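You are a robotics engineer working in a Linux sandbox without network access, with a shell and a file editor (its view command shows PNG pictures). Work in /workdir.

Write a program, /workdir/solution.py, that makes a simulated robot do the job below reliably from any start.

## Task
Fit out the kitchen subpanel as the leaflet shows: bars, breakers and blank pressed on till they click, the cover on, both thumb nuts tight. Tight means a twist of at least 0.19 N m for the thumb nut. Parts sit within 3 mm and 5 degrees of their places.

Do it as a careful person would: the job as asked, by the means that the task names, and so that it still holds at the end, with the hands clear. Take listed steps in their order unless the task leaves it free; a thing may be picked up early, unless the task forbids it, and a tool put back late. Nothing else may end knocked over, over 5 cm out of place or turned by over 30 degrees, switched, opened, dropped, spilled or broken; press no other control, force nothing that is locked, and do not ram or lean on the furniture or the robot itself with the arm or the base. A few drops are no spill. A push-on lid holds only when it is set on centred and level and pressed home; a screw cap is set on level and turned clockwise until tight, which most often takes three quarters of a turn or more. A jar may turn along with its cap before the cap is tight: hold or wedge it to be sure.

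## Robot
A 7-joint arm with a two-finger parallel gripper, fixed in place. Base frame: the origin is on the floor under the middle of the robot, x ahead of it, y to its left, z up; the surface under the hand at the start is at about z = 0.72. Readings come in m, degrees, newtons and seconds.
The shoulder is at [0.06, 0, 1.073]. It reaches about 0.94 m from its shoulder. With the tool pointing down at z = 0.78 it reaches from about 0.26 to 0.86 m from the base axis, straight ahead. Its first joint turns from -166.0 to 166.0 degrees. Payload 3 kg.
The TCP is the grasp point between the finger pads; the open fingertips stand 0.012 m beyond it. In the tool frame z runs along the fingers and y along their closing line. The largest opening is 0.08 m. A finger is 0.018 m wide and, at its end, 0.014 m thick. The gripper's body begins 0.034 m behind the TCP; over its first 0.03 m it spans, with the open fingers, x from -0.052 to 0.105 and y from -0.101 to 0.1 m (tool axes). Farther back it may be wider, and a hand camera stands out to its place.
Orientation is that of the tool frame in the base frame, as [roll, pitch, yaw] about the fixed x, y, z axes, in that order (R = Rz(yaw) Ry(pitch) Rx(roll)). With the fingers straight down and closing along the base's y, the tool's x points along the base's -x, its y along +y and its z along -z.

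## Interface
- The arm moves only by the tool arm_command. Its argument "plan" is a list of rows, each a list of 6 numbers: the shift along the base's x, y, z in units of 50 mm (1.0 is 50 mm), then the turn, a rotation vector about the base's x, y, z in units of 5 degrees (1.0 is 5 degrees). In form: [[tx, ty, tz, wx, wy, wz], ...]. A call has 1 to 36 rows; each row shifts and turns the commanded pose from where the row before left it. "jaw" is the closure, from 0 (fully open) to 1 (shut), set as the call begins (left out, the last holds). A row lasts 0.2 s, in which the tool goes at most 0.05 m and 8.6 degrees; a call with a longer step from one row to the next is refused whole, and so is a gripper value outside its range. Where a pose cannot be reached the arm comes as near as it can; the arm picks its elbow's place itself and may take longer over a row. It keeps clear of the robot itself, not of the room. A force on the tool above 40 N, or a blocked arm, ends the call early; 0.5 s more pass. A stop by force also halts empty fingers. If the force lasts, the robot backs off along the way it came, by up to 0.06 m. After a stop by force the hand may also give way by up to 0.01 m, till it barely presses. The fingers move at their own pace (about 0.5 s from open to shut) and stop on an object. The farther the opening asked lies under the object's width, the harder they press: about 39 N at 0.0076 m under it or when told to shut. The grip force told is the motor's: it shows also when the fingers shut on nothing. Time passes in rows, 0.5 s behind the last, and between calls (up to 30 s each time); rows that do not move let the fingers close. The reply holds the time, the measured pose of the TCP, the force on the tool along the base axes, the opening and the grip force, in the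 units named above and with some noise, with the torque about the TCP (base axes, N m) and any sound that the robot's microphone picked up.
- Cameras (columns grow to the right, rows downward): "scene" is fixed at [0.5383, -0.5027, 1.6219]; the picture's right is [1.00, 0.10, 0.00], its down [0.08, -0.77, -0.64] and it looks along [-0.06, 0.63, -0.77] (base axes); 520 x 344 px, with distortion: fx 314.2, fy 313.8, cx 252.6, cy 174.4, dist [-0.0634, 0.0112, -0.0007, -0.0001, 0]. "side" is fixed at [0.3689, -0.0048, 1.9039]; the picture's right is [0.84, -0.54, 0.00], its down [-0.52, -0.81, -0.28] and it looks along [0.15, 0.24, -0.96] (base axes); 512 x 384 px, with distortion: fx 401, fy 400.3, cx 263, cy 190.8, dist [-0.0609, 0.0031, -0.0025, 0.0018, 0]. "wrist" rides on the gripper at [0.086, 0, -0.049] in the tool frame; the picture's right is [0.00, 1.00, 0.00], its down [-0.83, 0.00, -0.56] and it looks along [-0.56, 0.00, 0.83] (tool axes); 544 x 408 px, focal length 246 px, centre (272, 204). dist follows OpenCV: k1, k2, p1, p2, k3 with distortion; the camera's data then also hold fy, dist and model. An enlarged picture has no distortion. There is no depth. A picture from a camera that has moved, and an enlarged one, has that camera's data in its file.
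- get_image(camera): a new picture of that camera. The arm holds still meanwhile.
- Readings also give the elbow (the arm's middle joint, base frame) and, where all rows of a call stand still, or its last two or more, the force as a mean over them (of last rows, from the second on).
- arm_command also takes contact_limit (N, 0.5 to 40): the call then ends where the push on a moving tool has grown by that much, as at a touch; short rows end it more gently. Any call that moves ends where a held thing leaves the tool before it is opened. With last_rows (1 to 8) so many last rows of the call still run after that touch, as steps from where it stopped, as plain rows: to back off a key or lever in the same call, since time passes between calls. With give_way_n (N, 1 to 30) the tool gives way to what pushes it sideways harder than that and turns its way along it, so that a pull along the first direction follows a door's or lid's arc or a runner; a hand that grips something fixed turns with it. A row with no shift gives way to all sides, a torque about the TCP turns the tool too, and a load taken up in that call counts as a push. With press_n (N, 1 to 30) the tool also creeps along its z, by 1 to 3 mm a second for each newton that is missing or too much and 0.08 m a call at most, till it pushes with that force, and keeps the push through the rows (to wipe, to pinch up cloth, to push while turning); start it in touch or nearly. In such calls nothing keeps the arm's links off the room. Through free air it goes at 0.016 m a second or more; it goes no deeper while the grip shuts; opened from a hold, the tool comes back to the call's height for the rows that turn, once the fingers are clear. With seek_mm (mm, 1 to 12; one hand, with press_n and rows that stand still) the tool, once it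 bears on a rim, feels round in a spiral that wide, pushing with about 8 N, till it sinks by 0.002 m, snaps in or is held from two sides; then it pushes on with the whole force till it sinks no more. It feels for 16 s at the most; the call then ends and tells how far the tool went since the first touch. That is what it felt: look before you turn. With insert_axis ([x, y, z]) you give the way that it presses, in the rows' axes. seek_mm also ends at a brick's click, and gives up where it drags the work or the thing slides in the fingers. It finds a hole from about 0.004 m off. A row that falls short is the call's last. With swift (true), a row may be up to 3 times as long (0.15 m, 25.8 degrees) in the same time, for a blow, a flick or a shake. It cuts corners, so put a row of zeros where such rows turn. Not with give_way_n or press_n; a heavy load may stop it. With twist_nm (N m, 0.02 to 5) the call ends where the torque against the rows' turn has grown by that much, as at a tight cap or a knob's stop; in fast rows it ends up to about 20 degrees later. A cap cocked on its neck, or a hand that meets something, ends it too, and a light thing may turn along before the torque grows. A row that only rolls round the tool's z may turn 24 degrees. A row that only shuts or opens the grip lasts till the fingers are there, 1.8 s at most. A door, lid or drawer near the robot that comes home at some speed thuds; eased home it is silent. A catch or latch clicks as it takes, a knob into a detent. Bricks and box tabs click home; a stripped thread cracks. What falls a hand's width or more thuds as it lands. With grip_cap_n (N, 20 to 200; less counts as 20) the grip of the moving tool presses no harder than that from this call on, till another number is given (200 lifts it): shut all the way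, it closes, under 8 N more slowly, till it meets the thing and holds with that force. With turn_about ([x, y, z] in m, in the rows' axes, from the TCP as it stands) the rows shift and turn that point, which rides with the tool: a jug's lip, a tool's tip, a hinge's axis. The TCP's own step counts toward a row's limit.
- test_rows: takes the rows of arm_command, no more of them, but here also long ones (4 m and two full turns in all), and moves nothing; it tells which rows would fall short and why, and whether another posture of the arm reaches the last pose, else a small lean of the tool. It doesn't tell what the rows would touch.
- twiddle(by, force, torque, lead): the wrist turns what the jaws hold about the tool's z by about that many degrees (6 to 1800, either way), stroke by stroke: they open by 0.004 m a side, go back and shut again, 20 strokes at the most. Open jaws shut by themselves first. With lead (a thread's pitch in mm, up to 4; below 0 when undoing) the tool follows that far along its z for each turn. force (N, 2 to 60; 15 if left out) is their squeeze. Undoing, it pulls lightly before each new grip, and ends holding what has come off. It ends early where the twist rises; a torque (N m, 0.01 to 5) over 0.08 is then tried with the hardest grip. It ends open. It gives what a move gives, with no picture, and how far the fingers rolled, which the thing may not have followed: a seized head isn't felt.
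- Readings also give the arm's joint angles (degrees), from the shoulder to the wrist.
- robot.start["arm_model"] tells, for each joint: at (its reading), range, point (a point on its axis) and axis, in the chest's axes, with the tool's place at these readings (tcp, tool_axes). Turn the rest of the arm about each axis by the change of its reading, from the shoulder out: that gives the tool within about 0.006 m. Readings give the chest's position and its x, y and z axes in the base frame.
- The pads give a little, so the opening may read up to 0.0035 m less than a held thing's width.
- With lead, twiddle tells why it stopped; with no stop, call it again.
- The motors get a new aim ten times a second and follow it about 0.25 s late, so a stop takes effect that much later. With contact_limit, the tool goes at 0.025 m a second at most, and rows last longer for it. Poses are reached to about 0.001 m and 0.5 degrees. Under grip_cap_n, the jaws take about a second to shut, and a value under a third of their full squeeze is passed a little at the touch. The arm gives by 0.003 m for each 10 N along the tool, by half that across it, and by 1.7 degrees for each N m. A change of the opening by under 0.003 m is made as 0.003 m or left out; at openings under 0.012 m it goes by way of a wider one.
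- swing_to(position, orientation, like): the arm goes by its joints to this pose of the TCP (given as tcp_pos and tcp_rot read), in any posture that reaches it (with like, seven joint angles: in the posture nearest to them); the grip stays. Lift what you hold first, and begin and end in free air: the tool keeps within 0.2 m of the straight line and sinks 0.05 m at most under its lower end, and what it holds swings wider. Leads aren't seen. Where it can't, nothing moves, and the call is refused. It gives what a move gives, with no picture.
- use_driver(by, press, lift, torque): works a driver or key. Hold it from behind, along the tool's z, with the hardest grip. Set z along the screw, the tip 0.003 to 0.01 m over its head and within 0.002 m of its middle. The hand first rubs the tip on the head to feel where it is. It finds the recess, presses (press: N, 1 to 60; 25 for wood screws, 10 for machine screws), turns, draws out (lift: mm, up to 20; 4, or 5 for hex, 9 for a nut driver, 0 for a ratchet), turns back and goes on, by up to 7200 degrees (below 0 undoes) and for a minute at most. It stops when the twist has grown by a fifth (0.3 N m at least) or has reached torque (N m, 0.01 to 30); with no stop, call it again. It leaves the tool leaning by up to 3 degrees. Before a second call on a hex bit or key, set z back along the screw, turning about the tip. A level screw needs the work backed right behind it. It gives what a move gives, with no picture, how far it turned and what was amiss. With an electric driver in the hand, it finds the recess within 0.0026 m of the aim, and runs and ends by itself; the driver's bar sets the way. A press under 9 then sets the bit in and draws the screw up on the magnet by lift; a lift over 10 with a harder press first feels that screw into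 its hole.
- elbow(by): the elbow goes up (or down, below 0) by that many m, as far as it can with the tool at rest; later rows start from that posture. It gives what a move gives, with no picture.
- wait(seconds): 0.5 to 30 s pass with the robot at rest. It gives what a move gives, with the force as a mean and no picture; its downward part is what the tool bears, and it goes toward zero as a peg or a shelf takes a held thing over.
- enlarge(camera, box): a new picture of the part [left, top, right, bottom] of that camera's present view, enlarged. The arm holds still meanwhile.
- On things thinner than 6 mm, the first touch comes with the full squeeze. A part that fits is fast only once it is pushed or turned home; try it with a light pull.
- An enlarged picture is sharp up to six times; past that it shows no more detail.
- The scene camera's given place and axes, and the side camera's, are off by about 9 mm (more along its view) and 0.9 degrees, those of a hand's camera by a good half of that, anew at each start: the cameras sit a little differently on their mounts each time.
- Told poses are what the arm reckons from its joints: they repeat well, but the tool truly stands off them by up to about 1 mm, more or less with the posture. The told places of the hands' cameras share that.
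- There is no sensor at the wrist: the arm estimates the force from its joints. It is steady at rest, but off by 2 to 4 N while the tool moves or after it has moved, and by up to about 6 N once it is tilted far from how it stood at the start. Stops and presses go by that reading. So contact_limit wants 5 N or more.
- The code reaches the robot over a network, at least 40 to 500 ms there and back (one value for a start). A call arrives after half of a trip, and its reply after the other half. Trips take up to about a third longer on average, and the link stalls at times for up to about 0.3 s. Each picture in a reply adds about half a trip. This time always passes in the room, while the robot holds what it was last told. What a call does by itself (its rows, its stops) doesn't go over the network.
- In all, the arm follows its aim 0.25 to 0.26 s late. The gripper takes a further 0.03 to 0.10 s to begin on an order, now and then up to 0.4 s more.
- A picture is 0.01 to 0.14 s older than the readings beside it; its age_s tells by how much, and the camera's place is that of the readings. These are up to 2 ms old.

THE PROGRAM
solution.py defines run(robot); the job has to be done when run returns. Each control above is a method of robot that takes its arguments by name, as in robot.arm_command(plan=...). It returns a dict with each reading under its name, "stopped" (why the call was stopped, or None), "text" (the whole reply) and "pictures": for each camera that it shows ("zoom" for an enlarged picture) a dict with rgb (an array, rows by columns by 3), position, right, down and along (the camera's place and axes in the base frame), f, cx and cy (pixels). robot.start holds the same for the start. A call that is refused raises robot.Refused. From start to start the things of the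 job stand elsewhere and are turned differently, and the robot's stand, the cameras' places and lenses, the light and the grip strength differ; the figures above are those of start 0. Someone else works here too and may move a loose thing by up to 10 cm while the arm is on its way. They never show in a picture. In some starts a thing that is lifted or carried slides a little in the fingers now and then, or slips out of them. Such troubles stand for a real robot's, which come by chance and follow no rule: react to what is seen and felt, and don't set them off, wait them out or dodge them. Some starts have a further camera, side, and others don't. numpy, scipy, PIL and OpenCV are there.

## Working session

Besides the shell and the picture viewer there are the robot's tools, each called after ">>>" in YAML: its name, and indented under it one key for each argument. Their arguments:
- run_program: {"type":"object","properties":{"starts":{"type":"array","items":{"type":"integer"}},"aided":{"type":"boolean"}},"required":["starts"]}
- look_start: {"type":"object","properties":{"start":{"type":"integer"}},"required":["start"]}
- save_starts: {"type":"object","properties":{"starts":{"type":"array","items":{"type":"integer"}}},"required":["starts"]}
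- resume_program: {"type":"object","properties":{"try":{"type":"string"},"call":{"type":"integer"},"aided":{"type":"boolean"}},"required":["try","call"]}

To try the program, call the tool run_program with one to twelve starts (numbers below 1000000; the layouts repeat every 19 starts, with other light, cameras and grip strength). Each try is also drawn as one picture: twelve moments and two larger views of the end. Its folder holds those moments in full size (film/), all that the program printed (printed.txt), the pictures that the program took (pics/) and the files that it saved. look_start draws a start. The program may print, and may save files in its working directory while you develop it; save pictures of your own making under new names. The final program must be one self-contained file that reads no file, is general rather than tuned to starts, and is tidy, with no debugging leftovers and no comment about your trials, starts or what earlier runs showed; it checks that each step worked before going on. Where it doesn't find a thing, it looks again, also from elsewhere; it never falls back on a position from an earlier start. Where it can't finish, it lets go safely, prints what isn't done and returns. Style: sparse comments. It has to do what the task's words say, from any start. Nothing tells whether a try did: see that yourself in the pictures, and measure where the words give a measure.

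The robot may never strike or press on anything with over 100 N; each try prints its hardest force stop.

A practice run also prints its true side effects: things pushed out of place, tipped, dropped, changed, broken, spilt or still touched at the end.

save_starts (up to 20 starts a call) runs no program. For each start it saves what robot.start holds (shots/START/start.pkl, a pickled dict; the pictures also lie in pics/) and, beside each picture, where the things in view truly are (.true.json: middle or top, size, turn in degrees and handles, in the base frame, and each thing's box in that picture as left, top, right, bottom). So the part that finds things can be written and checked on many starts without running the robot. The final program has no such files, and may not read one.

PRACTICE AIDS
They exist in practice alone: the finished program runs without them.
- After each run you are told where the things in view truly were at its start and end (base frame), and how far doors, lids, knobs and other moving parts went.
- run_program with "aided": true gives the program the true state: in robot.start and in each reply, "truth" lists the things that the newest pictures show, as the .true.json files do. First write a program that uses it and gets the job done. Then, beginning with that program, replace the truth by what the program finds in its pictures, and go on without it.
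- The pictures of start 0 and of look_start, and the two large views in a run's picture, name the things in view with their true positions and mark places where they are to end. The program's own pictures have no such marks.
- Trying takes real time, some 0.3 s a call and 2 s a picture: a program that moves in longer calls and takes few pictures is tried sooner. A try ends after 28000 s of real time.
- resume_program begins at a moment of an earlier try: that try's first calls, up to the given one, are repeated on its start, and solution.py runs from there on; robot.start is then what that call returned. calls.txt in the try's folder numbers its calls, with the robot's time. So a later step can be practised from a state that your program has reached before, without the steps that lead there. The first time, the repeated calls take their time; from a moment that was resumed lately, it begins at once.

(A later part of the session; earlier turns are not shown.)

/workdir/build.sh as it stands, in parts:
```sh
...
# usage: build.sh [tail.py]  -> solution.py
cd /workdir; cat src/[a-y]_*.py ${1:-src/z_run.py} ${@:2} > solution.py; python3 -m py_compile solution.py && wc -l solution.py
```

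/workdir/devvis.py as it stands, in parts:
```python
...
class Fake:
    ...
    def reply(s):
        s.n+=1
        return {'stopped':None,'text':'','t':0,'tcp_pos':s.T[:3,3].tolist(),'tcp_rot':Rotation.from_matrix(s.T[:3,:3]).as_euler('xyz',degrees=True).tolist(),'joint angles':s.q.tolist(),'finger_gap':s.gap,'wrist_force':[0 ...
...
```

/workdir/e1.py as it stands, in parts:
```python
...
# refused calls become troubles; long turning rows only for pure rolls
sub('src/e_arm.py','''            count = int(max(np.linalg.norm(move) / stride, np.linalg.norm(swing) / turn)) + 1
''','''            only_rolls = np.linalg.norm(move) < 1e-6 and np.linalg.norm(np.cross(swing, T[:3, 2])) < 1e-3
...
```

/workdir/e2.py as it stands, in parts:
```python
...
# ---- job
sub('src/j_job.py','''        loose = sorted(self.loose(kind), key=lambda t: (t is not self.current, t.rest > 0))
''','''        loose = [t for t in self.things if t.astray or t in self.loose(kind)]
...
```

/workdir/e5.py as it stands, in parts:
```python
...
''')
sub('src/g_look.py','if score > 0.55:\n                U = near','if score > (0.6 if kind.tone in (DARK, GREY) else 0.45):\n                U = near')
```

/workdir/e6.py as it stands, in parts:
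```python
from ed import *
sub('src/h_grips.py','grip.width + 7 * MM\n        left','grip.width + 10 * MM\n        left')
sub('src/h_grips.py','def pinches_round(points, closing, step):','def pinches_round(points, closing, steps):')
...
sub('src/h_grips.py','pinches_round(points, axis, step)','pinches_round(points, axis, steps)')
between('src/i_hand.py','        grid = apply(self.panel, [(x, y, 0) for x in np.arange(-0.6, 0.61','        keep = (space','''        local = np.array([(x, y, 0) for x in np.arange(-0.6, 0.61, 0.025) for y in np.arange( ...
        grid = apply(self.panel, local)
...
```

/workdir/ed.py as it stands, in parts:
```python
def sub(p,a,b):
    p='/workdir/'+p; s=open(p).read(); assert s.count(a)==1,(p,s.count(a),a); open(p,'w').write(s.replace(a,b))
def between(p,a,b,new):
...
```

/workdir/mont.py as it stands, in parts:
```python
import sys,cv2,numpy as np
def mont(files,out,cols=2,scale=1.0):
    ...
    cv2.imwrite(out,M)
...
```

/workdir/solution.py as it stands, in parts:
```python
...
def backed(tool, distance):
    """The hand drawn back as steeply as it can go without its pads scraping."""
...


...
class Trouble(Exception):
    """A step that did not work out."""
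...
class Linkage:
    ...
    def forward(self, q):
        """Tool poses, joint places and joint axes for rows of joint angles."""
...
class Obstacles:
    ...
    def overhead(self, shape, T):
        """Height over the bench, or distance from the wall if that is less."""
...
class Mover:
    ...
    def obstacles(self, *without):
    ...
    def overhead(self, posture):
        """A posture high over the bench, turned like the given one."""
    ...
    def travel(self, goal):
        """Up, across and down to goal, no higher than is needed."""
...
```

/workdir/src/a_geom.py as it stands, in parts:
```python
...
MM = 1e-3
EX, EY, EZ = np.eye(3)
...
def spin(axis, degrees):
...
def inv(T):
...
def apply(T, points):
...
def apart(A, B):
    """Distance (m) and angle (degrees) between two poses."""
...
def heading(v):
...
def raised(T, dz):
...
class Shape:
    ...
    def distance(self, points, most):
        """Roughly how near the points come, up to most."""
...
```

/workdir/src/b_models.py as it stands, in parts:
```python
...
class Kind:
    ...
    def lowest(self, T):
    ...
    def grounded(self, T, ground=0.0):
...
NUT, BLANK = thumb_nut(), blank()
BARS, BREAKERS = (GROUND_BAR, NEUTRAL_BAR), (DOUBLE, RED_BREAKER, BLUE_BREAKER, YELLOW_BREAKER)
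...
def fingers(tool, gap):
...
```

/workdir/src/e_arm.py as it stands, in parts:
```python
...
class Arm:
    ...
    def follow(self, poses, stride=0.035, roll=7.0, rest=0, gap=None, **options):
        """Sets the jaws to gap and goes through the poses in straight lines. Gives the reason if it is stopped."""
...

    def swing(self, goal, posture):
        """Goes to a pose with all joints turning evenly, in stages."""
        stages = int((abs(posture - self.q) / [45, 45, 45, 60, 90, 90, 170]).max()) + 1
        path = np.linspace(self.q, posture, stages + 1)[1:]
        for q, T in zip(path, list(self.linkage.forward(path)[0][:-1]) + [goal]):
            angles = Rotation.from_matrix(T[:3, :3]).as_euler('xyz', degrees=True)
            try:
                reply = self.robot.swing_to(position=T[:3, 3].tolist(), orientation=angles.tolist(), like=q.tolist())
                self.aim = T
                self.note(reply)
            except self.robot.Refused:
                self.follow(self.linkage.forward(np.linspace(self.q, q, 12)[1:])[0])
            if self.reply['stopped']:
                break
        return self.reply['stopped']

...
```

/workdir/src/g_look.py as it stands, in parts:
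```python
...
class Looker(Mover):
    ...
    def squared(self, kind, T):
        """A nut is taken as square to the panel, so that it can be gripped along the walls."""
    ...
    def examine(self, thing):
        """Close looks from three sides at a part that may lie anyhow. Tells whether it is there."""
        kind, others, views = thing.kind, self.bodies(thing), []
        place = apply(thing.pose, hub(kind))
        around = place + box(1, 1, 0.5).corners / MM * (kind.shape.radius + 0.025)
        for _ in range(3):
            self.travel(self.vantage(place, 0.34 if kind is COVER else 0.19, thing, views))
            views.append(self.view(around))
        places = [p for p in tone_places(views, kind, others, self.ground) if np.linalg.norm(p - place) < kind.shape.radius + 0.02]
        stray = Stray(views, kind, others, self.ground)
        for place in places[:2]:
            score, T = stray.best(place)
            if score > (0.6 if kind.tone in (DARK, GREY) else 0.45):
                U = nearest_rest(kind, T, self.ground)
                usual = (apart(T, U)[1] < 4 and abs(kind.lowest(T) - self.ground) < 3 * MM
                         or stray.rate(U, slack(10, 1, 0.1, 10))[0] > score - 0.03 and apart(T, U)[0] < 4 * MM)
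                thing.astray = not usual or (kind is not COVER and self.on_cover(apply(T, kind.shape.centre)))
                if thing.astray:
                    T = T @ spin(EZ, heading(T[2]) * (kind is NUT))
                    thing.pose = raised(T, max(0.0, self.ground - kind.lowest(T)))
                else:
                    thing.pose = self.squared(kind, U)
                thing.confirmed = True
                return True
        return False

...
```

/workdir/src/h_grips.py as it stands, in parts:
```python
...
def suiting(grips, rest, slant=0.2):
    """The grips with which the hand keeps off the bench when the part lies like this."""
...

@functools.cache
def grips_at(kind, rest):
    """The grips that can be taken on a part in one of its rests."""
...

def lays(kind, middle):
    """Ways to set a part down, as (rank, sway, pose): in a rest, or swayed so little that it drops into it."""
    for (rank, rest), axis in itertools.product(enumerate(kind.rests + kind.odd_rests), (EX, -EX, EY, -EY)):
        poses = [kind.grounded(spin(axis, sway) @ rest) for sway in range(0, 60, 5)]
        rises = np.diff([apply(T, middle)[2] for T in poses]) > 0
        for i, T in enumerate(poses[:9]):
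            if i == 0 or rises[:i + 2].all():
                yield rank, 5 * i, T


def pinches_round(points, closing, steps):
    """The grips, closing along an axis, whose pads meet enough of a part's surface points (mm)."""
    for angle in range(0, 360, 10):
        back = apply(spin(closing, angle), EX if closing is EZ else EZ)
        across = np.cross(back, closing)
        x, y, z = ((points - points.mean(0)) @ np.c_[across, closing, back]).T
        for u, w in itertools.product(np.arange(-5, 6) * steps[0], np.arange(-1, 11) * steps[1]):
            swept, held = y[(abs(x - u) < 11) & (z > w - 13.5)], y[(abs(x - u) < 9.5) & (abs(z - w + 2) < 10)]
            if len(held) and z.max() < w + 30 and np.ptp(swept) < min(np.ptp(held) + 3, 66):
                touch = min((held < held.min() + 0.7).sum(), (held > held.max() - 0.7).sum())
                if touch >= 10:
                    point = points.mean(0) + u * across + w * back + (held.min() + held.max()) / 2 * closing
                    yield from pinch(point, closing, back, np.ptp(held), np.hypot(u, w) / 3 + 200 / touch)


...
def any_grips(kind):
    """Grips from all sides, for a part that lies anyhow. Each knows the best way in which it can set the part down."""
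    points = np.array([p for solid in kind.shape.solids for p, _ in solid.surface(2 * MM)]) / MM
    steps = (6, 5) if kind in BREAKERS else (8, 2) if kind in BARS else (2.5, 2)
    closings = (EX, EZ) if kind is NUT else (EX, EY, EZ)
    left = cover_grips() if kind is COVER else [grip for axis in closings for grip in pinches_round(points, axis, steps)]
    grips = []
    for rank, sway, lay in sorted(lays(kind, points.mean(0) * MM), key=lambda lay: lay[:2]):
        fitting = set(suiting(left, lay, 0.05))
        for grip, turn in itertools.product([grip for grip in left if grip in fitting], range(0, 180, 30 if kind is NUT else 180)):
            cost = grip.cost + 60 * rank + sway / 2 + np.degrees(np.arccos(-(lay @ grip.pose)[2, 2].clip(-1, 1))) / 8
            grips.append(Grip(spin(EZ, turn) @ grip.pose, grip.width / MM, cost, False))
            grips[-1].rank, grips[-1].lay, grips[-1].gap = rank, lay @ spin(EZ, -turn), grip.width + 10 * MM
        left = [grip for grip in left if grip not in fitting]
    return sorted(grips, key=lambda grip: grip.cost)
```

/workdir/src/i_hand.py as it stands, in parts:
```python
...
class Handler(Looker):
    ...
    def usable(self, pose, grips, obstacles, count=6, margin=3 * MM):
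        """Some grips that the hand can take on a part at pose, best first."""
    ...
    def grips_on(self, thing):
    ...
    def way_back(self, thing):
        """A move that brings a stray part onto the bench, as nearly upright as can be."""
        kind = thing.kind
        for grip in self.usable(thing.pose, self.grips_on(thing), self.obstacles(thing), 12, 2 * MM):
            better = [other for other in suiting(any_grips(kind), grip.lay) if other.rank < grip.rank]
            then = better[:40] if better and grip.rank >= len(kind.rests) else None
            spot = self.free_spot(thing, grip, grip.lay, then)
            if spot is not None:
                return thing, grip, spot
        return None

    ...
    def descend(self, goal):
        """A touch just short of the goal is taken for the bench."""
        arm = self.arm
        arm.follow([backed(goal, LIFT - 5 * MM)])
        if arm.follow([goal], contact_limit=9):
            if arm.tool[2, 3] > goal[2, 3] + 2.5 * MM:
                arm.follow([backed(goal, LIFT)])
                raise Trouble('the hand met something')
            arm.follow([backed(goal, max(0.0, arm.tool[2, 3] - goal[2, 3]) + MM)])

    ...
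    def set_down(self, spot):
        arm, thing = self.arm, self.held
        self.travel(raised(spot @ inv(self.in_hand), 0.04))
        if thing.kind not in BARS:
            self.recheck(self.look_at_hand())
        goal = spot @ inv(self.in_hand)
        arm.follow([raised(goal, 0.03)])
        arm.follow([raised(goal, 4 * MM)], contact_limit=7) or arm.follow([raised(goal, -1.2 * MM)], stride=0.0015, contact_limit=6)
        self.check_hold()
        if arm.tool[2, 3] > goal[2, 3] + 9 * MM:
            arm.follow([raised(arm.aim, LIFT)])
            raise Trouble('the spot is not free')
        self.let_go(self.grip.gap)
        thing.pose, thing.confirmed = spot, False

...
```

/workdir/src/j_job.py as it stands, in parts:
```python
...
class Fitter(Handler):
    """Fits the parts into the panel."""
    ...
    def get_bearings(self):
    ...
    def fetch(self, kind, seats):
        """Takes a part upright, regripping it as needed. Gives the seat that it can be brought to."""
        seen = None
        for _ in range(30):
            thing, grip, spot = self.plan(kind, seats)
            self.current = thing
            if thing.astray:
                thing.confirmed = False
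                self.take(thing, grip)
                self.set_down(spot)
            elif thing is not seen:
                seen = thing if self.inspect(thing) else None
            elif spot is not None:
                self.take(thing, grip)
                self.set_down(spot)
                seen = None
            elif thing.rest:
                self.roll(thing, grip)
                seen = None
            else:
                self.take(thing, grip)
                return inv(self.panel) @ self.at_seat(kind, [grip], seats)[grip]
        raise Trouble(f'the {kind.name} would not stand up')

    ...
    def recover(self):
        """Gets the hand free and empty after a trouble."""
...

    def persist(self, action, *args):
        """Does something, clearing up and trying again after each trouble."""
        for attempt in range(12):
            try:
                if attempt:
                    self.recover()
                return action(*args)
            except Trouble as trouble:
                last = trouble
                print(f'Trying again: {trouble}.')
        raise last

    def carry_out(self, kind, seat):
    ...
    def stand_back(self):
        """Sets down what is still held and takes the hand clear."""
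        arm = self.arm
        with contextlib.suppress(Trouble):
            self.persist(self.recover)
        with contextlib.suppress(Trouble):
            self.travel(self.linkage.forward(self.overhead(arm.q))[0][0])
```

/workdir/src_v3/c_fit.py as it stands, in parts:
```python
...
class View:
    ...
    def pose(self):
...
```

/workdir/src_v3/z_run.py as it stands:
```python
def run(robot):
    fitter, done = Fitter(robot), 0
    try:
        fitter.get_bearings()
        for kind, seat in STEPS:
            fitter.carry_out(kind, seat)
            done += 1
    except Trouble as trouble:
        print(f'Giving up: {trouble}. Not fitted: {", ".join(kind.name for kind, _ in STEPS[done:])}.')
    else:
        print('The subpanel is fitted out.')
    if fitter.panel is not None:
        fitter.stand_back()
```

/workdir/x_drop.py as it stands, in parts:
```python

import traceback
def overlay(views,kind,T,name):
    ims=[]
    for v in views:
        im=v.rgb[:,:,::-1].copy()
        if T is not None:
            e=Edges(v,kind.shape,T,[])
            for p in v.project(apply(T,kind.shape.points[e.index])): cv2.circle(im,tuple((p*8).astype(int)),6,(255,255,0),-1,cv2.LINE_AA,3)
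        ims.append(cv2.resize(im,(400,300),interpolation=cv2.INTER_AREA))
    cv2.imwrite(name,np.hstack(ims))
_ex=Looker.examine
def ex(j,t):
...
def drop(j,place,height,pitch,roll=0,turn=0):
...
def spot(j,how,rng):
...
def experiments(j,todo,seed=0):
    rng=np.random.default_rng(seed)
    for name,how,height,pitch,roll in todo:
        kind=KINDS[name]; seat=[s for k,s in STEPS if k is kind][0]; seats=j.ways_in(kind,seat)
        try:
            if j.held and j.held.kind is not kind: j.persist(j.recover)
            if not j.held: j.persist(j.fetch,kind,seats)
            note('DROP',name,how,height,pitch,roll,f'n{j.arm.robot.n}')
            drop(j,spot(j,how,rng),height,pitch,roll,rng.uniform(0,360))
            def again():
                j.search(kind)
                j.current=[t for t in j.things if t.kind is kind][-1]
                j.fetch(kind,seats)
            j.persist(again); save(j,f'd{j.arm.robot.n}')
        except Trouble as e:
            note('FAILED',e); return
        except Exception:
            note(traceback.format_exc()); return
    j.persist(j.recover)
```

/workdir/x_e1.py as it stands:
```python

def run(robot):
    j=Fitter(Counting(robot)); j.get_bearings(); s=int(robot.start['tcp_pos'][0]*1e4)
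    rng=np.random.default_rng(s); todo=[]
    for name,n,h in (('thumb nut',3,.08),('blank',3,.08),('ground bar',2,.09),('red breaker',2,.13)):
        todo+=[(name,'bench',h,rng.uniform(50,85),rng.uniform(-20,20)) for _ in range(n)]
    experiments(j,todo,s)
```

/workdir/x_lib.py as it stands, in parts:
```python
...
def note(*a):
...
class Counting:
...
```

```bash
cd /workdir && rm -rf src_v4 && cp -r src src_v4 && cat ed.py t_any.py && python3 - <<'E'
from ed import *
sub('src/e_arm.py','''    def swing(self, goal, posture):''','''    def feel(self, goal, limit, near):
        """Goes to goal unless it touches. The force is an estimate, so a touch that is not near goal is tried again."""
        for extra in (0, 5):
            if not self.follow([goal], contact_limit=limit + extra) or apart(self.tool, goal)[0] < near:
                break
        return self.reply['stopped']

    def swing(self, goal, posture):''')
sub('src/i_hand.py','''        if arm.follow([goal], contact_limit=9):
            if arm''','''        if arm.feel(goal, 9, 2.5 * MM):
            if arm''')
sub('src/i_hand.py','''        arm.follow([raised(goal, 4 * MM)], contact_limit=7) or arm.follow([raised(goal, -1.2 * MM)], stride=0.0015, contact_limit=6)
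''','''        if not arm.feel(raised(goal, 4 * MM), 7, 5 * MM):
            arm.follow([raised(goal, -1.2 * MM)], stride=0.0015, contact_limit=6)
''')
sub('src/g_look.py','''                    T = T @ spin(EZ, heading(T[2]) * (kind is NUT))
''','''                    T = self.squared(kind, T) if abs(T[2, 2]) > 0.9 else T @ spin(EZ, heading(T[2]) * (kind is NUT))
''')
between('src/h_grips.py','def lays(kind, middle):','def pinches_round','''def lays(kind, middle):
    """Ways to set a part down, as (rank, risk, pose): in a rest, or swayed so little that it drops into it."""
    lifts = (0, 8, 16, 24, 32) if kind in BARS + (BLANK,) else (0,)
    for (i, rest), axis in itertools.product(enumerate(kind.rests + kind.odd_rests), (EX, -EX, EY, -EY)):
        rank = min(i, len(kind.rests)) + (rest[2, 2] < -0.9)
        poses = [kind.grounded(spin(axis, sway) @ rest) for sway in range(0, 60, 5)]
        rises = np.diff([apply(T, middle)[2] for T in poses]) > 0
        for (k, T), lift in itertools.product(enumerate(poses[:9]), lifts):
            if k == 0 or rises[:k + 2].all():
                yield rank, 2.5 * k + lift, raised(T, lift * MM)


''')
sub('src/h_grips.py','''    for rank, sway, lay in sorted(lays(kind, points.mean(0) * MM), key=lambda lay: lay[:2]):
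        fitting = set(suiting(left, lay, 0.05))''','''    for rank, risk, lay in sorted(lays(kind, points.mean(0) * MM), key=lambda lay: lay[:2]):
        fitting = set(suiting(left, lay, 0.7 if kind in BARS and rank and kind.lowest(lay) > MM else 0.05))''')
sub('src/h_grips.py','60 * rank + sway / 2 +','60 * rank + risk +')
E
grep -n "def lays" -A3 src/h_grips.py; grep -n "def pinches_round" -B4 -A1 src/h_grips.py; ./build.sh && python3 t_any.py
```

```text
def sub(p,a,b):
    p='/workdir/'+p; s=open(p).read(); assert s.count(a)==1,(p,s.count(a),a); open(p,'w').write(s.replace(a,b))
def between(p,a,b,new):
    p='/workdir/'+p; s=open(p).read(); i=s.index(a); k=s.index(b,i) if b else len(s); open(p,'w').write(s[:i]+new+s[k:])
exec(open('/workdir/devvis.py').read())
for kind in (NUT,BLANK,RED_BREAKER,DOUBLE,GROUND_BAR,COVER):
    t=time.time(); G=any_grips(kind); print(kind.name,len(G),collections.Counter(g.rank for g in G),round(time.time()-t,1))
    extra={BLANK:[spin(EX,123)],RED_BREAKER:[spin(EX,201)],DOUBLE:[spin(EX,201)],GROUND_BAR:[spin(EX,180)]}.get(kind,[])
    for i,R in enumerate(kind.rests+kind.odd_rests+[kind.grounded(e) for e in extra]):
        S=suiting(G,R,0.65); print('  rest',i,sorted(collections.Counter(g.rank for g in S).items()),end=' ')
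        for g in S[:1]:
            up=g.lay[2,:3]; sway=min(np.degrees(np.arccos(np.clip(up@(U@spin(EZ,a))[2,:3],-1,1))) for U in [(kind.rests+kind.odd_rests)[g.rank]] for a in range(0,360,kind.period if kind is NUT else 360))
            print('best: w %.0f cost %.0f tilt %.0f -> %.0f sway %.0f'%(g.width*1e3,g.cost-60*g.rank,*[np.degrees(np.arccos(-(U@g.pose)[2,2].clip(-1,1))) for U in (R,g.lay)],sway),end='')
        print()
136:def lays(kind, middle):
137-    """Ways to set a part down, as (rank, risk, pose): in a rest, or swayed so little that it drops into it."""
138-    lifts = (0, 8, 16, 24, 32) if kind in BARS + (BLANK,) else (0,)
139-    for (i, rest), axis in itertools.product(enumerate(kind.rests + kind.odd_rests), (EX, -EX, EY, -EY)):
144-            if k == 0 or rises[:k + 2].all():
145-                yield rank, 2.5 * k + lift, raised(T, lift * MM)
146-
147-
148:def pinches_round(points, closing, steps):
149-    """The grips, closing along an axis, whose pads meet enough of a part's surface points (mm)."""
2186 solution.py
thumb nut 25764 Counter({np.int64(1): 11016, np.int64(0): 8784, np.int64(2): 5964}) 3.1
  rest 0 [(np.int64(0), 2700)] best: w 26 cost 10 tilt 0 -> 0 sway 0
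  rest 1 [(np.int64(0), 166), (np.int64(1), 2333)] best: w 26 cost 25 tilt 30 -> 45 sway 15
  rest 2 [(np.int64(1), 54), (np.int64(2), 858)] best: w 26 cost 29 tilt 30 -> 45 sway 15
blank 14190 Counter({np.int64(1): 5534, np.int64(0): 5458, np.int64(2): 3198}) 12.9
  rest 0 [(np.int64(0), 890)] best: w 9 cost 8 tilt 0 -> 0 sway 0
  rest 1 [(np.int64(0), 24), (np.int64(1), 93)] best: w 33 cost 44 tilt 24 -> 55 sway 35
  rest 2 [(np.int64(0), 24), (np.int64(1), 93)] best: w 33 cost 41 tilt 24 -> 55 sway 35
  rest 3 [(np.int64(1), 206), (np.int64(2), 1648)] best: w 55 cost 25 tilt 40 -> 21 sway 5
  rest 4 [(np.int64(0), 661), (np.int64(1), 4), (np.int64(2), 1342)] best: w 24 cost 29 tilt 63 -> 30 sway 30
red breaker 6277 Counter({np.int64(0): 3105, np.int64(3): 1448, np.int64(1): 1000, np.int64(2): 724}) 2.0
  rest 0 [(np.int64(0), 1647)] best: w 25 cost 5 tilt 0 -> 0 sway 0
  rest 1 [(np.int64(0), 14), (np.int64(1), 289)] best: w 44 cost 27 tilt 10 -> 80 sway 0
  rest 2 [(np.int64(0), 14), (np.int64(2), 281)] best: w 44 cost 27 tilt 10 -> 80 sway 0
  rest 3 [(np.int64(0), 1087), (np.int64(1), 433), (np.int64(2), 279), (np.int64(3), 586)] best: w 25 cost 8 tilt 70 -> 20 sway 0
  rest 4 [(np.int64(0), 1092), (np.int64(1), 271), (np.int64(2), 157), (np.int64(3), 586)] best: w 25 cost 8 tilt 70 -> 20 sway 0
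  rest 5 [(np.int64(0), 148), (np.int64(3), 1037)] best: w 25 cost 33 tilt 79 -> 45 sway 35
double breaker 7041 Counter({np.int64(0): 3346, np.int64(3): 1449, np.int64(1): 1413, np.int64(2): 833}) 2.6
  rest 0 [(np.int64(0), 1838)] best: w 51 cost 5 tilt 0 -> 0 sway 0
  rest 1 [(np.int64(0), 94), (np.int64(1), 589)] best: w 44 cost 20 tilt 70 -> 20 sway 0
  rest 2 [(np.int64(0), 94), (np.int64(2), 589)] best: w 44 cost 20 tilt 70 -> 20 sway 0
  rest 3 [(np.int64(0), 1092), (np.int64(1), 654), (np.int64(2), 328), (np.int64(3), 588)] best: w 51 cost 7 tilt 70 -> 20 sway 0
  rest 4 [(np.int64(0), 1107), (np.int64(1), 475), (np.int64(2), 221), (np.int64(3), 589)] best: w 51 cost 7 tilt 60 -> 30 sway 0
  rest 5 [(np.int64(0), 143), (np.int64(3), 1034)] best: w 50 cost 33 tilt 79 -> 50 sway 30
ground bar 4670 Counter({np.int64(1): 2026, np.int64(2): 1360, np.int64(0): 1284}) 3.5
  rest 0 [(np.int64(0), 514)] best: w 16 cost 9 tilt 0 -> 0 sway 0
  rest 1 [(np.int64(1), 176)] best: w 21 cost 16 tilt 10 -> 0 sway 10
  rest 2 [(np.int64(2), 176)] best: w 21 cost 16 tilt 10 -> 0 sway 10
  rest 3 [(np.int64(1), 622)] best: w 16 cost 59 tilt 0 -> 40 sway 40
cover 60 Counter({np.int64(0): 60}) 0.0
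  rest 0 [(np.int64(0), 60)] best: w 10 cost 0 tilt 0 -> 0 sway 0
```

```bash
cd /workdir && cat > t_b2.py <<'E'
exec(open('/workdir/devvis.py').read())
kind=BLANK; G=any_grips(kind); R=kind.odd_rests[0]
for g in suiting(G,R,.65):
    if g.rank==0:
        T=R@g.pose; U=g.lay@g.pose
        clear=min(b.distance(apply(inv(F),apply(R,kind.shape.cloud)),.01) for h in (0,4,8,12,16,22) for b,F in fingers(raised(T,h*MM),g.gap))
        print('w %.0f cost %.0f tilt %.0f(%+d) -> %.0f(%+d) sway %.0f lift %.0f tcpz %.1f clear %.1f'%(g.width*1e3,g.cost,np.degrees(np.arccos(-T[2,2].clip(-1,1))),np.sign(T[2,0]),np.degrees(np.arccos(-U[2,2])),np.sign(U[2,0]),np.degrees(np.arccos(g.lay[2,2])),kind.lowest(g.lay)*1e3,T[2,3]*1e3,clear*1e3), (g.pose[:3,3]*1e3).round(1))
E
python3 t_b2.py; grep -n "def centred" -A6 src/*.py
```

```text
w 33 cost 44 tilt 24(-1) -> 55(+1) sway 35 lift 0 tcpz 16.7 clear -1.0 [-12.    0.   18.9]
w 55 cost 53 tilt 44(+1) -> 30(-1) sway 40 lift 8 tcpz 17.5 clear 5.0 [-4.4  0.   0. ]
w 55 cost 54 tilt 44(+1) -> 30(-1) sway 40 lift 8 tcpz 17.2 clear 5.0 [-5.5  0.   3.1]
w 55 cost 55 tilt 44(+1) -> 30(-1) sway 40 lift 8 tcpz 18.9 clear 5.0 [-6.3  0.   0.7]
w 55 cost 64 tilt 24(-1) -> 50(+1) sway 40 lift 16 tcpz 16.5 clear 5.0 [-4.   0.   1.4]
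w 55 cost 65 tilt 24(-1) -> 50(+1) sway 40 lift 16 tcpz 17.5 clear 5.0 [-4.   0.  -1.1]
w 55 cost 66 tilt 24(-1) -> 50(+1) sway 40 lift 16 tcpz 18.6 clear 5.0 [-4.   0.  -3.6]
w 33 cost 70 tilt 24(+1) -> 50(-1) sway 40 lift 24 tcpz 16.7 clear -1.0 [-12.    0.   18.9]
w 55 cost 71 tilt 34(+1) -> 40(-1) sway 40 lift 24 tcpz 17.0 clear 5.0 [-4.8  0.   2.2]
w 55 cost 72 tilt 24(-1) -> 55(+1) sway 35 lift 24 tcpz 16.7 clear 5.0 [-2.   0.  -3.6]
w 53 cost 73 tilt 24(-1) -> 55(+1) sway 35 lift 24 tcpz 19.6 clear 4.0 [-4.   0.  -6.1]
w 55 cost 74 tilt 14(-1) -> 60(+1) sway 40 lift 24 tcpz 15.9 clear 5.0 [-3.1  0.   0.8]
w 53 cost 74 tilt 24(-1) -> 50(+1) sway 40 lift 24 tcpz 17.8 clear 4.0 [-2.   0.  -6.1]
w 55 cost 75 tilt 4(-1) -> 70(+1) sway 40 lift 24 tcpz 16.5 clear 5.0 [-7.3  0.   9. ]
w 55 cost 79 tilt 4(-1) -> 75(+1) sway 35 lift 32 tcpz 14.7 clear 5.0 [-4.6  0.   7.4]
w 55 cost 80 tilt 34(+1) -> 40(-1) sway 40 lift 32 tcpz 16.7 clear 5.0 [-3.3  0.  -0.6]
w 55 cost 80 tilt 34(+1) -> 40(-1) sway 40 lift 32 tcpz 18.3 clear 5.0 [-5.2  0.  -0.3]
w 55 cost 80 tilt 4(-1) -> 70(+1) sway 40 lift 32 tcpz 14.8 clear 5.0 [-3.8  0.   5. ]
w 55 cost 80 tilt 14(-1) -> 65(+1) sway 35 lift 32 tcpz 16.5 clear 5.0 [-2.6  0.  -1.7]
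w 55 cost 81 tilt 4(-1) -> 70(+1) sway 40 lift 32 tcpz 15.0 clear 5.0 [-2.9  0.   2.7]
w 55 cost 81 tilt 4(-1) -> 75(+1) sway 35 lift 32 tcpz 14.5 clear 5.0 [-5.5  0.   9.7]
w 55 cost 81 tilt 4(-1) -> 75(+1) sway 35 lift 32 tcpz 16.7 clear 5.0 [-6.5  0.   6.7]
w 55 cost 83 tilt 4(-1) -> 70(+1) sway 40 lift 32 tcpz 16.8 clear 5.0 [-5.6  0.   4.4]
w 55 cost 83 tilt 4(-1) -> 70(+1) sway 40 lift 32 tcpz 17.0 clear 5.0 [-4.8  0.   2. ]
src/d_seek.py:154:def centred(kind, rest):
src/d_seek.py-155-    """A resting part with its middle over the origin."""
src/d_seek.py-156-    return shift(*-apply(rest, kind.shape.centre)[:2]) @ rest
src/d_seek.py-157-
src/d_seek.py-158-
src/d_seek.py-159-def polish(views, kind, T, others, ground):
src/d_seek.py-160-    """Refits a part, minding that a bar looks alike along its length and a breaker from both ends."""
```

```bash
cd /workdir && python3 - <<'E'
from ed import *
sub('src/i_hand.py','''        for grip in self.usable(thing.pose, self.grips_on(thing), self.obstacles(thing), 12, 2 * MM):
            better =''','''        grips = self.usable(thing.pose, self.grips_on(thing), self.obstacles(thing), 24, 2 * MM)
        for grip in [grip for grip in grips if slips_over(thing, grip)][:12]:
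            better =''')
sub('src/h_grips.py','''@functools.cache
def any_grips(kind):''','''def slips_over(thing, grip):
    """Whether the open fingers get past a part's overhangs as they come down."""
    cloud = apply(thing.pose, thing.kind.shape.cloud)
    return all(finger.distance(apply(inv(T), cloud), MM) >= MM for height in range(0, 32, 4)
               for finger, T in fingers(backed(thing.pose @ grip.pose, height * MM), grip.gap))


@functools.cache
def any_grips(kind):''')
sub('src/j_job.py','''        arm, thing = self.arm, self.held
        if thing and arm.gap < self.width - 3 * MM:''','''        arm, thing = self.arm, self.held
        if self.panel is None:
            return
        if thing and arm.gap < self.width - 3 * MM:''')
sub('src/j_job.py','''    def persist(self, action, *args):
        """Does something, clearing up and trying again after each trouble."""
        for attempt in range(12):
            try:
                if attempt:
                    self.recover()
                return action(*args)
            except Trouble as trouble:
                last = trouble
                print(f'Trying again: {trouble}.')
        raise last
''','''    def persist(self, action, *args, attempts=12):
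        """Does something, clearing up and trying again after each trouble."""
        for attempt in range(attempts):
            try:
                if attempt:
                    self.recover()
                return action(*args)
            except Exception as trouble:
                last = str(trouble)
                print(f'Trouble: {last}.')
        raise Trouble(last)
''')
sub('src/j_job.py','for _ in range(30):\n            thing, grip, spot','for _ in range(24):\n            thing, grip, spot')
sub('src/j_job.py','''        with contextlib.suppress(Trouble):
            self.persist(self.recover)
        with contextlib.suppress(Trouble):
            self.travel(self.linkage.forward(self.overhead(arm.q))[0][0])''','''        with contextlib.suppress(Trouble):
            self.persist(self.recover, attempts=4)
        with contextlib.suppress(Trouble):
            self.persist(lambda: self.travel(self.linkage.forward(self.overhead(arm.q))[0][0]), attempts=3)''')
sub('src/z_run.py','fitter.get_bearings()','fitter.persist(fitter.get_bearings, attempts=3)')
s=open('x_trace.py').read()
s+='''
import traceback
_persist=Fitter.persist
def persist(j,action,*a,**k):
    def act(*b):
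        try: return action(*b)
        except Trouble as e: note('  !!',e,f'n{j.arm.robot.n}'); raise
        except Exception: note('EXC',traceback.format_exc()); raise
    return _persist(j,act,*a,**k)
Fitter.persist=persist
'''
open('x_trace.py','w').write(s)
open('x_e1.py','w').write('''
def run(robot):
    j=Fitter(Counting(robot)); j.get_bearings(); s=int(robot.start['tcp_pos'][0]*1e4)
    rng=np.random.default_rng(s); todo=[]
    for name,n,h in (('blank',3,.08),('ground bar',2,.09),('red breaker',2,.13)):
        todo+=[(name,'bench',h,rng.uniform(60,88),rng.uniform(-15,15)) for _ in range(n)]
    todo+=[('cover','bench',.07,12,8),('cover','panel',.16,8,5)]
    experiments(j,todo,s)
''')
sub('x_drop.py',"            drop(j,spot(j,how,rng),height,pitch,roll,rng.uniform(0,360))\n","""            try: drop(j,spot(j,how,rng),height,pitch,roll,rng.uniform(0,360))
            except Trouble as e: note('slip before drop',e); j.recover()
""")
sub('x_drop.py',"j.persist(again); save","j.persist(again,attempts=4); save")
sub('x_drop.py',"note('FAILED',e); return","note('FAILED',e); j.recover(); j.things=[t for t in j.things if not (t.astray and t.kind is kind)]; todo[:]=[x if x[0]!=name else None for x in todo]")
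sub('x_drop.py',"    for name,how,height,pitch,roll in todo:\n","    for item in todo:\n        if item is None: continue\n        name,how,height,pitch,roll=item\n")
sub('x_drop.py',"todo[:]=[x if x[0]!=name else None for x in todo]","todo[:]=[x if x and x[0]!=name else None for x in todo]")
sub('x_drop.py',"-.6)*.3","-.55)*.6")
E
./build.sh x_lib.py x_trace.py x_drop.py x_e1.py && python3 -c "import ast;ast.parse(open('solution.py').read())"
```

```text
2323 solution.py
```

>>> run_program:
  starts: [13,15,17,18]

```text
start 13: the program crashed; ended at 798 s after 456 calls; force stops 2, the hardest at 40 N; side effects: sub breaker5 is still touched; picture: runs/031_start13/film.png
truly, at the start (base frame, m): subpanel cover middle [0.773, 0.028, 0.737], turned -155.0 degrees; neutral bar middle [0.3, 0.696, 0.728], turned 46.0 degrees; ground bar middle [0.231, 0.517, 0.728], turned 78.0 degrees; double breaker middle [0.405, 0.576, 0.745], turned 145.0 degrees; red breaker middle [0.474, 0.485, 0.732], turned -75.0 degrees; blue breaker middle [0.216, 0.317, 0.732], turned 145.0 degrees; yellow breaker middle [0.566, 0.374, 0.754], turned -122.0 degrees; yellow breaker middle [0.287, 0.223, 0.732], turned 64.0 degrees; red breaker middle [0.116, 0.438, 0.732], turned -142.0 degrees; blue breaker middle [0.154, 0.581, 0.732], turned 167.0 degrees; thumb nut middle [0.346, 0.156, 0.728], turned 140.0 degrees; thumb nut middle [0.291, 0.363, 0.728], turned 78.0 degrees; filler blank middle [0.097, 0.659, 0.732], turned -116.0 degrees
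truly, at the end (base frame, m): subpanel cover middle [0.773, 0.028, 0.737], turned -155.0 degrees; neutral bar middle [0.3, 0.696, 0.728], turned 46.0 degrees; ground bar middle [0.259, 0.559, 0.73], turned 121.0 degrees; double breaker middle [-0.008, 0.558, 0.745], turned 166.0 degrees; red breaker middle [0.474, 0.485, 0.732], turned -75.0 degrees; blue breaker middle [0.216, 0.317, 0.732], turned 145.0 degrees; yellow breaker middle [0.566, 0.374, 0.754], turned -122.0 degrees; yellow breaker middle [0.287, 0.223, 0.732], turned 64.0 degrees; red breaker middle [0.311, 0.523, 0.808], turned 63.0 degrees; blue breaker middle [0.154, 0.581, 0.732], turned 167.0 degrees; thumb nut middle [0.346, 0.156, 0.728], turned 140.0 degrees; thumb nut middle [0.291, 0.363, 0.728], turned 78.0 degrees; filler blank middle [0.417, 0.629, 0.732], turned 60.0 degrees; subpanel leaflet middle [0.706, 0.594, 0.853], turned -45.0 degrees
Trouble: the arm did not arrive (the held thing left the tool; the commanded pose is now the measured one).
Trouble: the arm did not arrive (the force on the tool passed its limit at 40 N (the readings are from after the stop); the commanded pose is now the measured one).
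Trouble: the arm did not arrive (the force on the tool passed its limit at 40 N (the readings are from after the stop); the commanded pose is now the measured one).
Trouble: the ground bar cannot be got at.
Trouble: the ground bar cannot be got at.
Trouble: the ground bar cannot be got at.
Trouble: the ground bar cannot be got at.
Trouble: the spot is not free.
Trouble: the spot is not free.
Trouble: the spot is not free.
Trouble: the spot is not free.
Trouble: the spot is not free.
Trouble: the spot is not free.
Trouble: the spot is not free.
Trouble: the spot is not free.
Trouble: the spot is not free.
Trouble: the spot is not free.
Trouble: the spot is not free.
Trouble: the spot is not free.
Traceback (most recent call last):
  File "solution.py", line 2302, in experiments
    if not j.held: j.persist(j.fetch,kind,seats)
                   ~~~~~~~~~^^^^^^^^^^^^^^^^^^^^
  File "solution.py", line 2245, in persist
    return _persist(j,act,*a,**k)
  File "solution.py", line 2169, in persist
    raise Trouble(last)
<run_path>.Trouble: the spot is not free

During handling of the above exception, another exception occurred:

Traceback (most recent call last):
  File "solution.py", line 2323, in run
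    experiments(j,todo,s)
    ~~~~~~~~~~~^^^^^^^^^^
  File "solution.py", line 2312, in experiments
    note('FAILED',e); j.recover(); j.things=[t for t in j.things if not (t.astray and t.kind is kind)]; todo[:]=[x if x and x[0]!=name else None for x in todo]
                      ~~~~~~~~~^^
  File "solution.py", line 2157, in recover
    self.set_down(spot)
    ~~~~~~~~~~~~~^^^^^^
  File "solution.py", line 2198, in g
    try: r=f(self,*a,**k)
           ~^^^^^^^^^^^^^
  File "solution.py", line 1859, in set_down
    raise Trouble('the spot is not free')
<run_path>.Trouble: the spot is not free

start 15: the program ran to its end; ended at 1342 s after 649 calls; force stops 0; side effects: none; picture: runs/031_start15/film.png
truly, at the start (base frame, m): subpanel cover middle [0.509, -0.239, 0.737], turned -165.0 degrees; neutral bar middle [0.507, 0.554, 0.728], turned -102.0 degrees; ground bar middle [0.405, 0.474, 0.728], turned 97.0 degrees; double breaker middle [0.764, 0.244, 0.745], turned 23.0 degrees; red breaker middle [0.689, 0.507, 0.732], turned -43.0 degrees; blue breaker middle [0.485, 0.315, 0.732], turned 112.0 degrees; yellow breaker middle [0.416, 0.611, 0.732], turned 168.0 degrees; yellow breaker middle [0.473, 0.425, 0.732], turned 4.0 degrees; red breaker middle [0.646, 0.303, 0.732], turned -85.0 degrees; blue breaker middle [0.321, 0.405, 0.732], turned -157.0 degrees; thumb nut middle [0.374, 0.239, 0.728], turned 72.0 degrees; thumb nut middle [0.385, 0.129, 0.728], turned -74.0 degrees; filler blank middle [0.617, 0.389, 0.732], turned -146.0 degrees
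truly, at the end (base frame, m): subpanel cover middle [0.715, -0.251, 0.737], turned -20.0 degrees; neutral bar middle [0.507, 0.554, 0.728], turned -102.0 degrees; ground bar middle [0.394, 0.307, 0.728], turned 36.0 degrees; double breaker middle [0.766, 0.244, 0.745], turned 24.0 degrees; red breaker middle [0.689, 0.507, 0.732], turned -43.0 degrees; blue breaker middle [0.486, 0.313, 0.732], turned 112.0 degrees; yellow breaker middle [0.416, 0.611, 0.732], turned 168.0 degrees; yellow breaker middle [0.473, 0.425, 0.732], turned 4.0 degrees; red breaker middle [0.664, 0.375, 0.754], turned 40.0 degrees; blue breaker middle [0.321, 0.405, 0.732], turned -157.0 degrees; thumb nut middle [0.374, 0.239, 0.728], turned 72.0 degrees; thumb nut middle [0.385, 0.129, 0.728], turned -74.0 degrees; filler blank middle [0.617, -0.427, 0.732], turned -40.0 degrees; subpanel leaflet middle [0.923, 0.094, 0.853], turned -89.0 degrees
Trouble: the ground bar cannot be got at.
Trouble: the ground bar cannot be got at.
Trouble: the ground bar cannot be got at.
Trouble: the ground bar cannot be got at.
Trouble: the arm did not arrive (stopped in row 3: the held thing left the tool; the commanded pose is now the measured one).

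start 17: the program ran to its end; ended at 1376 s after 659 calls; force stops 0; side effects: none; picture: runs/031_start17/film.png
truly, at the start (base frame, m): subpanel cover middle [0.494, -0.428, 0.737], turned 78.0 degrees; neutral bar middle [0.404, 0.213, 0.728], turned 62.0 degrees; ground bar middle [0.539, 0.44, 0.728], turned 108.0 degrees; double breaker middle [0.845, 0.147, 0.745], turned 5.0 degrees; red breaker middle [0.393, 0.347, 0.732], turned -40.0 degrees; blue breaker middle [0.716, 0.141, 0.732], turned 169.0 degrees; yellow breaker middle [0.383, 0.461, 0.732], turned -100.0 degrees; yellow breaker middle [0.638, 0.159, 0.732], turned -102.0 degrees; red breaker middle [0.636, 0.327, 0.732], turned 147.0 degrees; blue breaker middle [0.36, 0.061, 0.732], turned 3.0 degrees; thumb nut middle [0.368, -0.109, 0.728], turned 64.0 degrees; thumb nut middle [0.335, 0.166, 0.728], turned -101.0 degrees; filler blank middle [0.526, 0.178, 0.732], turned -134.0 degrees
truly, at the end (base frame, m): 
Trouble: the ground bar slipped out.
Trouble: the ground bar cannot be got at.
Trouble: the ground bar cannot be got at.
Trouble: the ground bar cannot be got at.
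Trouble: the ground bar cannot be got at.
Trouble: the hand met something.

start 18: the program ran to its end; ended at 936 s after 541 calls; force stops 0; side effects: none; picture: runs/031_start18/film.png
truly, at the start (base frame, m): subpanel cover middle [0.64, -0.371, 0.737], turned -97.0 degrees; neutral bar middle [0.662, 0.521, 0.728], turned 151.0 degrees; ground bar middle [0.403, 0.404, 0.728], turned 0.0 degrees; double breaker middle [0.479, 0.529, 0.745], turned 104.0 degrees; red breaker middle [0.395, 0.319, 0.732], turned 127.0 degrees; blue breaker middle [0.333, 0.072, 0.732], turned -143.0 degrees; yellow breaker middle [0.378, 0.199, 0.732], turned 161.0 degrees; yellow breaker middle [0.678, -0.037, 0.732], turned 159.0 degrees; red breaker middle [0.529, 0.275, 0.732], turned -102.0 degrees; blue breaker middle [0.699, 0.161, 0.732], turned -148.0 degrees; thumb nut middle [0.306, 0.176, 0.728], turned -48.0 degrees; thumb nut middle [0.338, -0.113, 0.728], turned -100.0 degrees; filler blank middle [0.654, 0.34, 0.732], turned -45.0 degrees
truly, at the end (base frame, m): subpanel cover middle [0.74, -0.35, 0.737], turned -120.0 degrees; neutral bar middle [0.662, 0.521, 0.728], turned 151.0 degrees; ground bar middle [0.441, -0.4, 0.73], turned -80.0 degrees; double breaker middle [0.479, 0.529, 0.745], turned 104.0 degrees; red breaker middle [0.614, 0.399, 0.754], turned 40.0 degrees; blue breaker middle [0.333, 0.072, 0.732], turned -143.0 degrees; yellow breaker middle [0.378, 0.199, 0.732], turned 161.0 degrees; yellow breaker middle [0.678, -0.037, 0.732], turned 159.0 degrees; red breaker middle [0.529, 0.275, 0.732], turned -102.0 degrees; blue breaker middle [0.699, 0.161, 0.732], turned -148.0 degrees; thumb nut middle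 [0.306, 0.176, 0.728], turned -48.0 degrees; thumb nut middle [0.338, -0.113, 0.728], turned -100.0 degrees; filler blank middle [0.416, -0.55, 0.732], turned -60.0 degrees
Trouble: the thumb nut is not where it was.
```

```bash
cd /workdir; cut -c1-130 runs/031_start13/trace.txt | grep -v "inspect True" | sed -n 3,95p
```

```text
  take tilt 0 w 33.4 gap 33.4 grip 34.2 F 1.7 n66
DROP blank bench 0.08 80.73881444315526 -8.882342009211282 n66
  forget bla [-260.   40.] rest0 n72
  examine True bla [-320.   38.] rest0 z 11 up [0. 0. 1.] astray False cpu 11 n81
  take tilt 0 w 33.4 gap 33.1 grip 33.6 F 0.4 n91
checkpoint d91 91
DROP blank bench 0.08 69.91052558250472 9.170392161695851 n91
  forget bla [-260.   40.] rest0 n98
  examine False bla [-182. -242.] rest0 z 11 up [0. 0. 1.] astray True cpu 20 n109
  forget bla [-182. -242.] rest0 n109
  inspect False bla [-182. -242.] rest0 n109
  examine False bla [-204. -158.] rest0 z 89 up [0. 0. 1.] astray True cpu 1 n121
  survey 10 views n141
  examine True bla [-279.   76.] rest0 z 9 up [-0.92 -0.01 -0.38] astray True cpu 10 n149
  way_back NONE n149
  way_back NONE n152
  take tilt 29 w 44.0 gap 43.9 grip 33.6 F -1.7 n160
  set_down tilt 27 ag 0.73 inhand [-1.1 -0.2  1.8 -0.2  1.3  0.1] n168
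  way_back rank 0 cost 54 w 55 n168
  take tilt 42 w 55.2 gap 55.9 grip 33.6 F -0.4 n178
  set_down: TROUBLE the arm did not arrive (the held thing left the tool; the commanded pose is now the measured one) n180
  !! the arm did not arrive (the held thing left the tool; the commanded pose is now the measured one) n180
  forget bla [-297.  141.] rest0 n180
  examine True bla [-281.  223.] rest0 z 10 up [ 0.94  0.   -0.33] astray True cpu 10 n188
  way_back rank 0 cost 64 w 55 n188
  take: TROUBLE the arm did not arrive (the force on the tool passed its limit at 40 N (the readings are from after the stop); the
  !! the arm did not arrive (the force on the tool passed its limit at 40 N (the readings are from after the stop); the commanded 
  examine True bla [-281.  223.] rest0 z 9 up [-0.93 -0.   -0.36] astray True cpu 8 n197
  way_back rank 0 cost 64 w 55 n197
  take: TROUBLE the arm did not arrive (the force on the tool passed its limit at 40 N (the readings are from after the stop); the
  !! the arm did not arrive (the force on the tool passed its limit at 40 N (the readings are from after the stop); the commanded 
  examine True bla [-281.  223.] rest0 z 10 up [-0.93 -0.01 -0.36] astray True cpu 9 n206
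  way_back rank 0 cost 74 w 53 n206
  take tilt 22 w 53.2 gap 50.1 grip 33.7 F 0.3 n214
  set_down tilt 50 ag 0.71 inhand [ 0.  -0.   4.2 -0.   0.1  0. ] n223
  examine True bla [-283.   96.] rest0 z 11 up [0. 0. 1.] astray False cpu 6 n229
  take tilt 0 w 33.4 gap 33.4 grip 34.2 F 0.2 n239
checkpoint d239 239
DROP blank bench 0.08 70.66934916809532 -0.15192324793036072 n239
  forget bla [-260.   70.] rest0 n245
  examine True bla [-328.   94.] rest0 z 9 up [ 0.93  0.   -0.38] astray True cpu 9 n254
  way_back rank 0 cost 54 w 55 n254
  take tilt 42 w 55.2 gap 55.9 grip 34.4 F -0.8 n261
  set_down tilt 30 ag 0.90 inhand [-0.1 -0.1  1.5 -0.7 -0.1  0.4] n271
  examine True bla [-290.  199.] rest0 z 11 up [0. 0. 1.] astray False cpu 9 n278
  take tilt 0 w 33.4 gap 33.4 grip 34.0 F 0.4 n288
checkpoint d288 288
  set_down tilt 0 ag 0.99 inhand [-0.  -0.1  0.6 -0.   0.  -0. ] n296
  roll done n309
  take tilt 0 w 11.6 gap 11.3 grip 33.5 F -0.5 n320
DROP ground bar bench 0.09 85.357278023686 11.724781281769292 n320
  forget gro [-289.   40.] rest0 n327
  examine True gro [-361.   60.] rest1 z 11 up [-0.01 -0.03 -1.  ] astray True cpu 5 n338
  way_back NONE n338
  !! the ground bar cannot be got at n338
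  examine True gro [-361.   60.] rest1 z 11 up [ 0.    0.04 -1.  ] astray True cpu 7 n344
  way_back NONE n344
  !! the ground bar cannot be got at n344
  examine True gro [-362.   60.] rest1 z 11 up [ 0.01  0.03 -1.  ] astray True cpu 5 n350
  way_back NONE n350
  !! the ground bar cannot be got at n350
  examine True gro [-368.   61.] rest1 z 11 up [ 0.   -0.04 -1.  ] astray True cpu 8 n356
  way_back NONE n356
  !! the ground bar cannot be got at n356
FAILED the ground bar cannot be got at
  take tilt 14 w 44.0 gap 43.9 grip 33.6 F -1.4 n366
  set_down: TROUBLE the spot is not free n372
  !! the spot is not free n372
  set_down: TROUBLE the spot is not free n379
  set_down: TROUBLE the spot is not free n386
  set_down: TROUBLE the spot is not free n393
  set_down: TROUBLE the spot is not free n400
  set_down: TROUBLE the spot is not free n407
  set_down: TROUBLE the spot is not free n414
  set_down: TROUBLE the spot is not free n421
  set_down: TROUBLE the spot is not free n428
  set_down: TROUBLE the spot is not free n435
  set_down: TROUBLE the spot is not free n442
  set_down: TROUBLE the spot is not free n449
FAILED the spot is not free
  set_down: TROUBLE the spot is not free n456
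```

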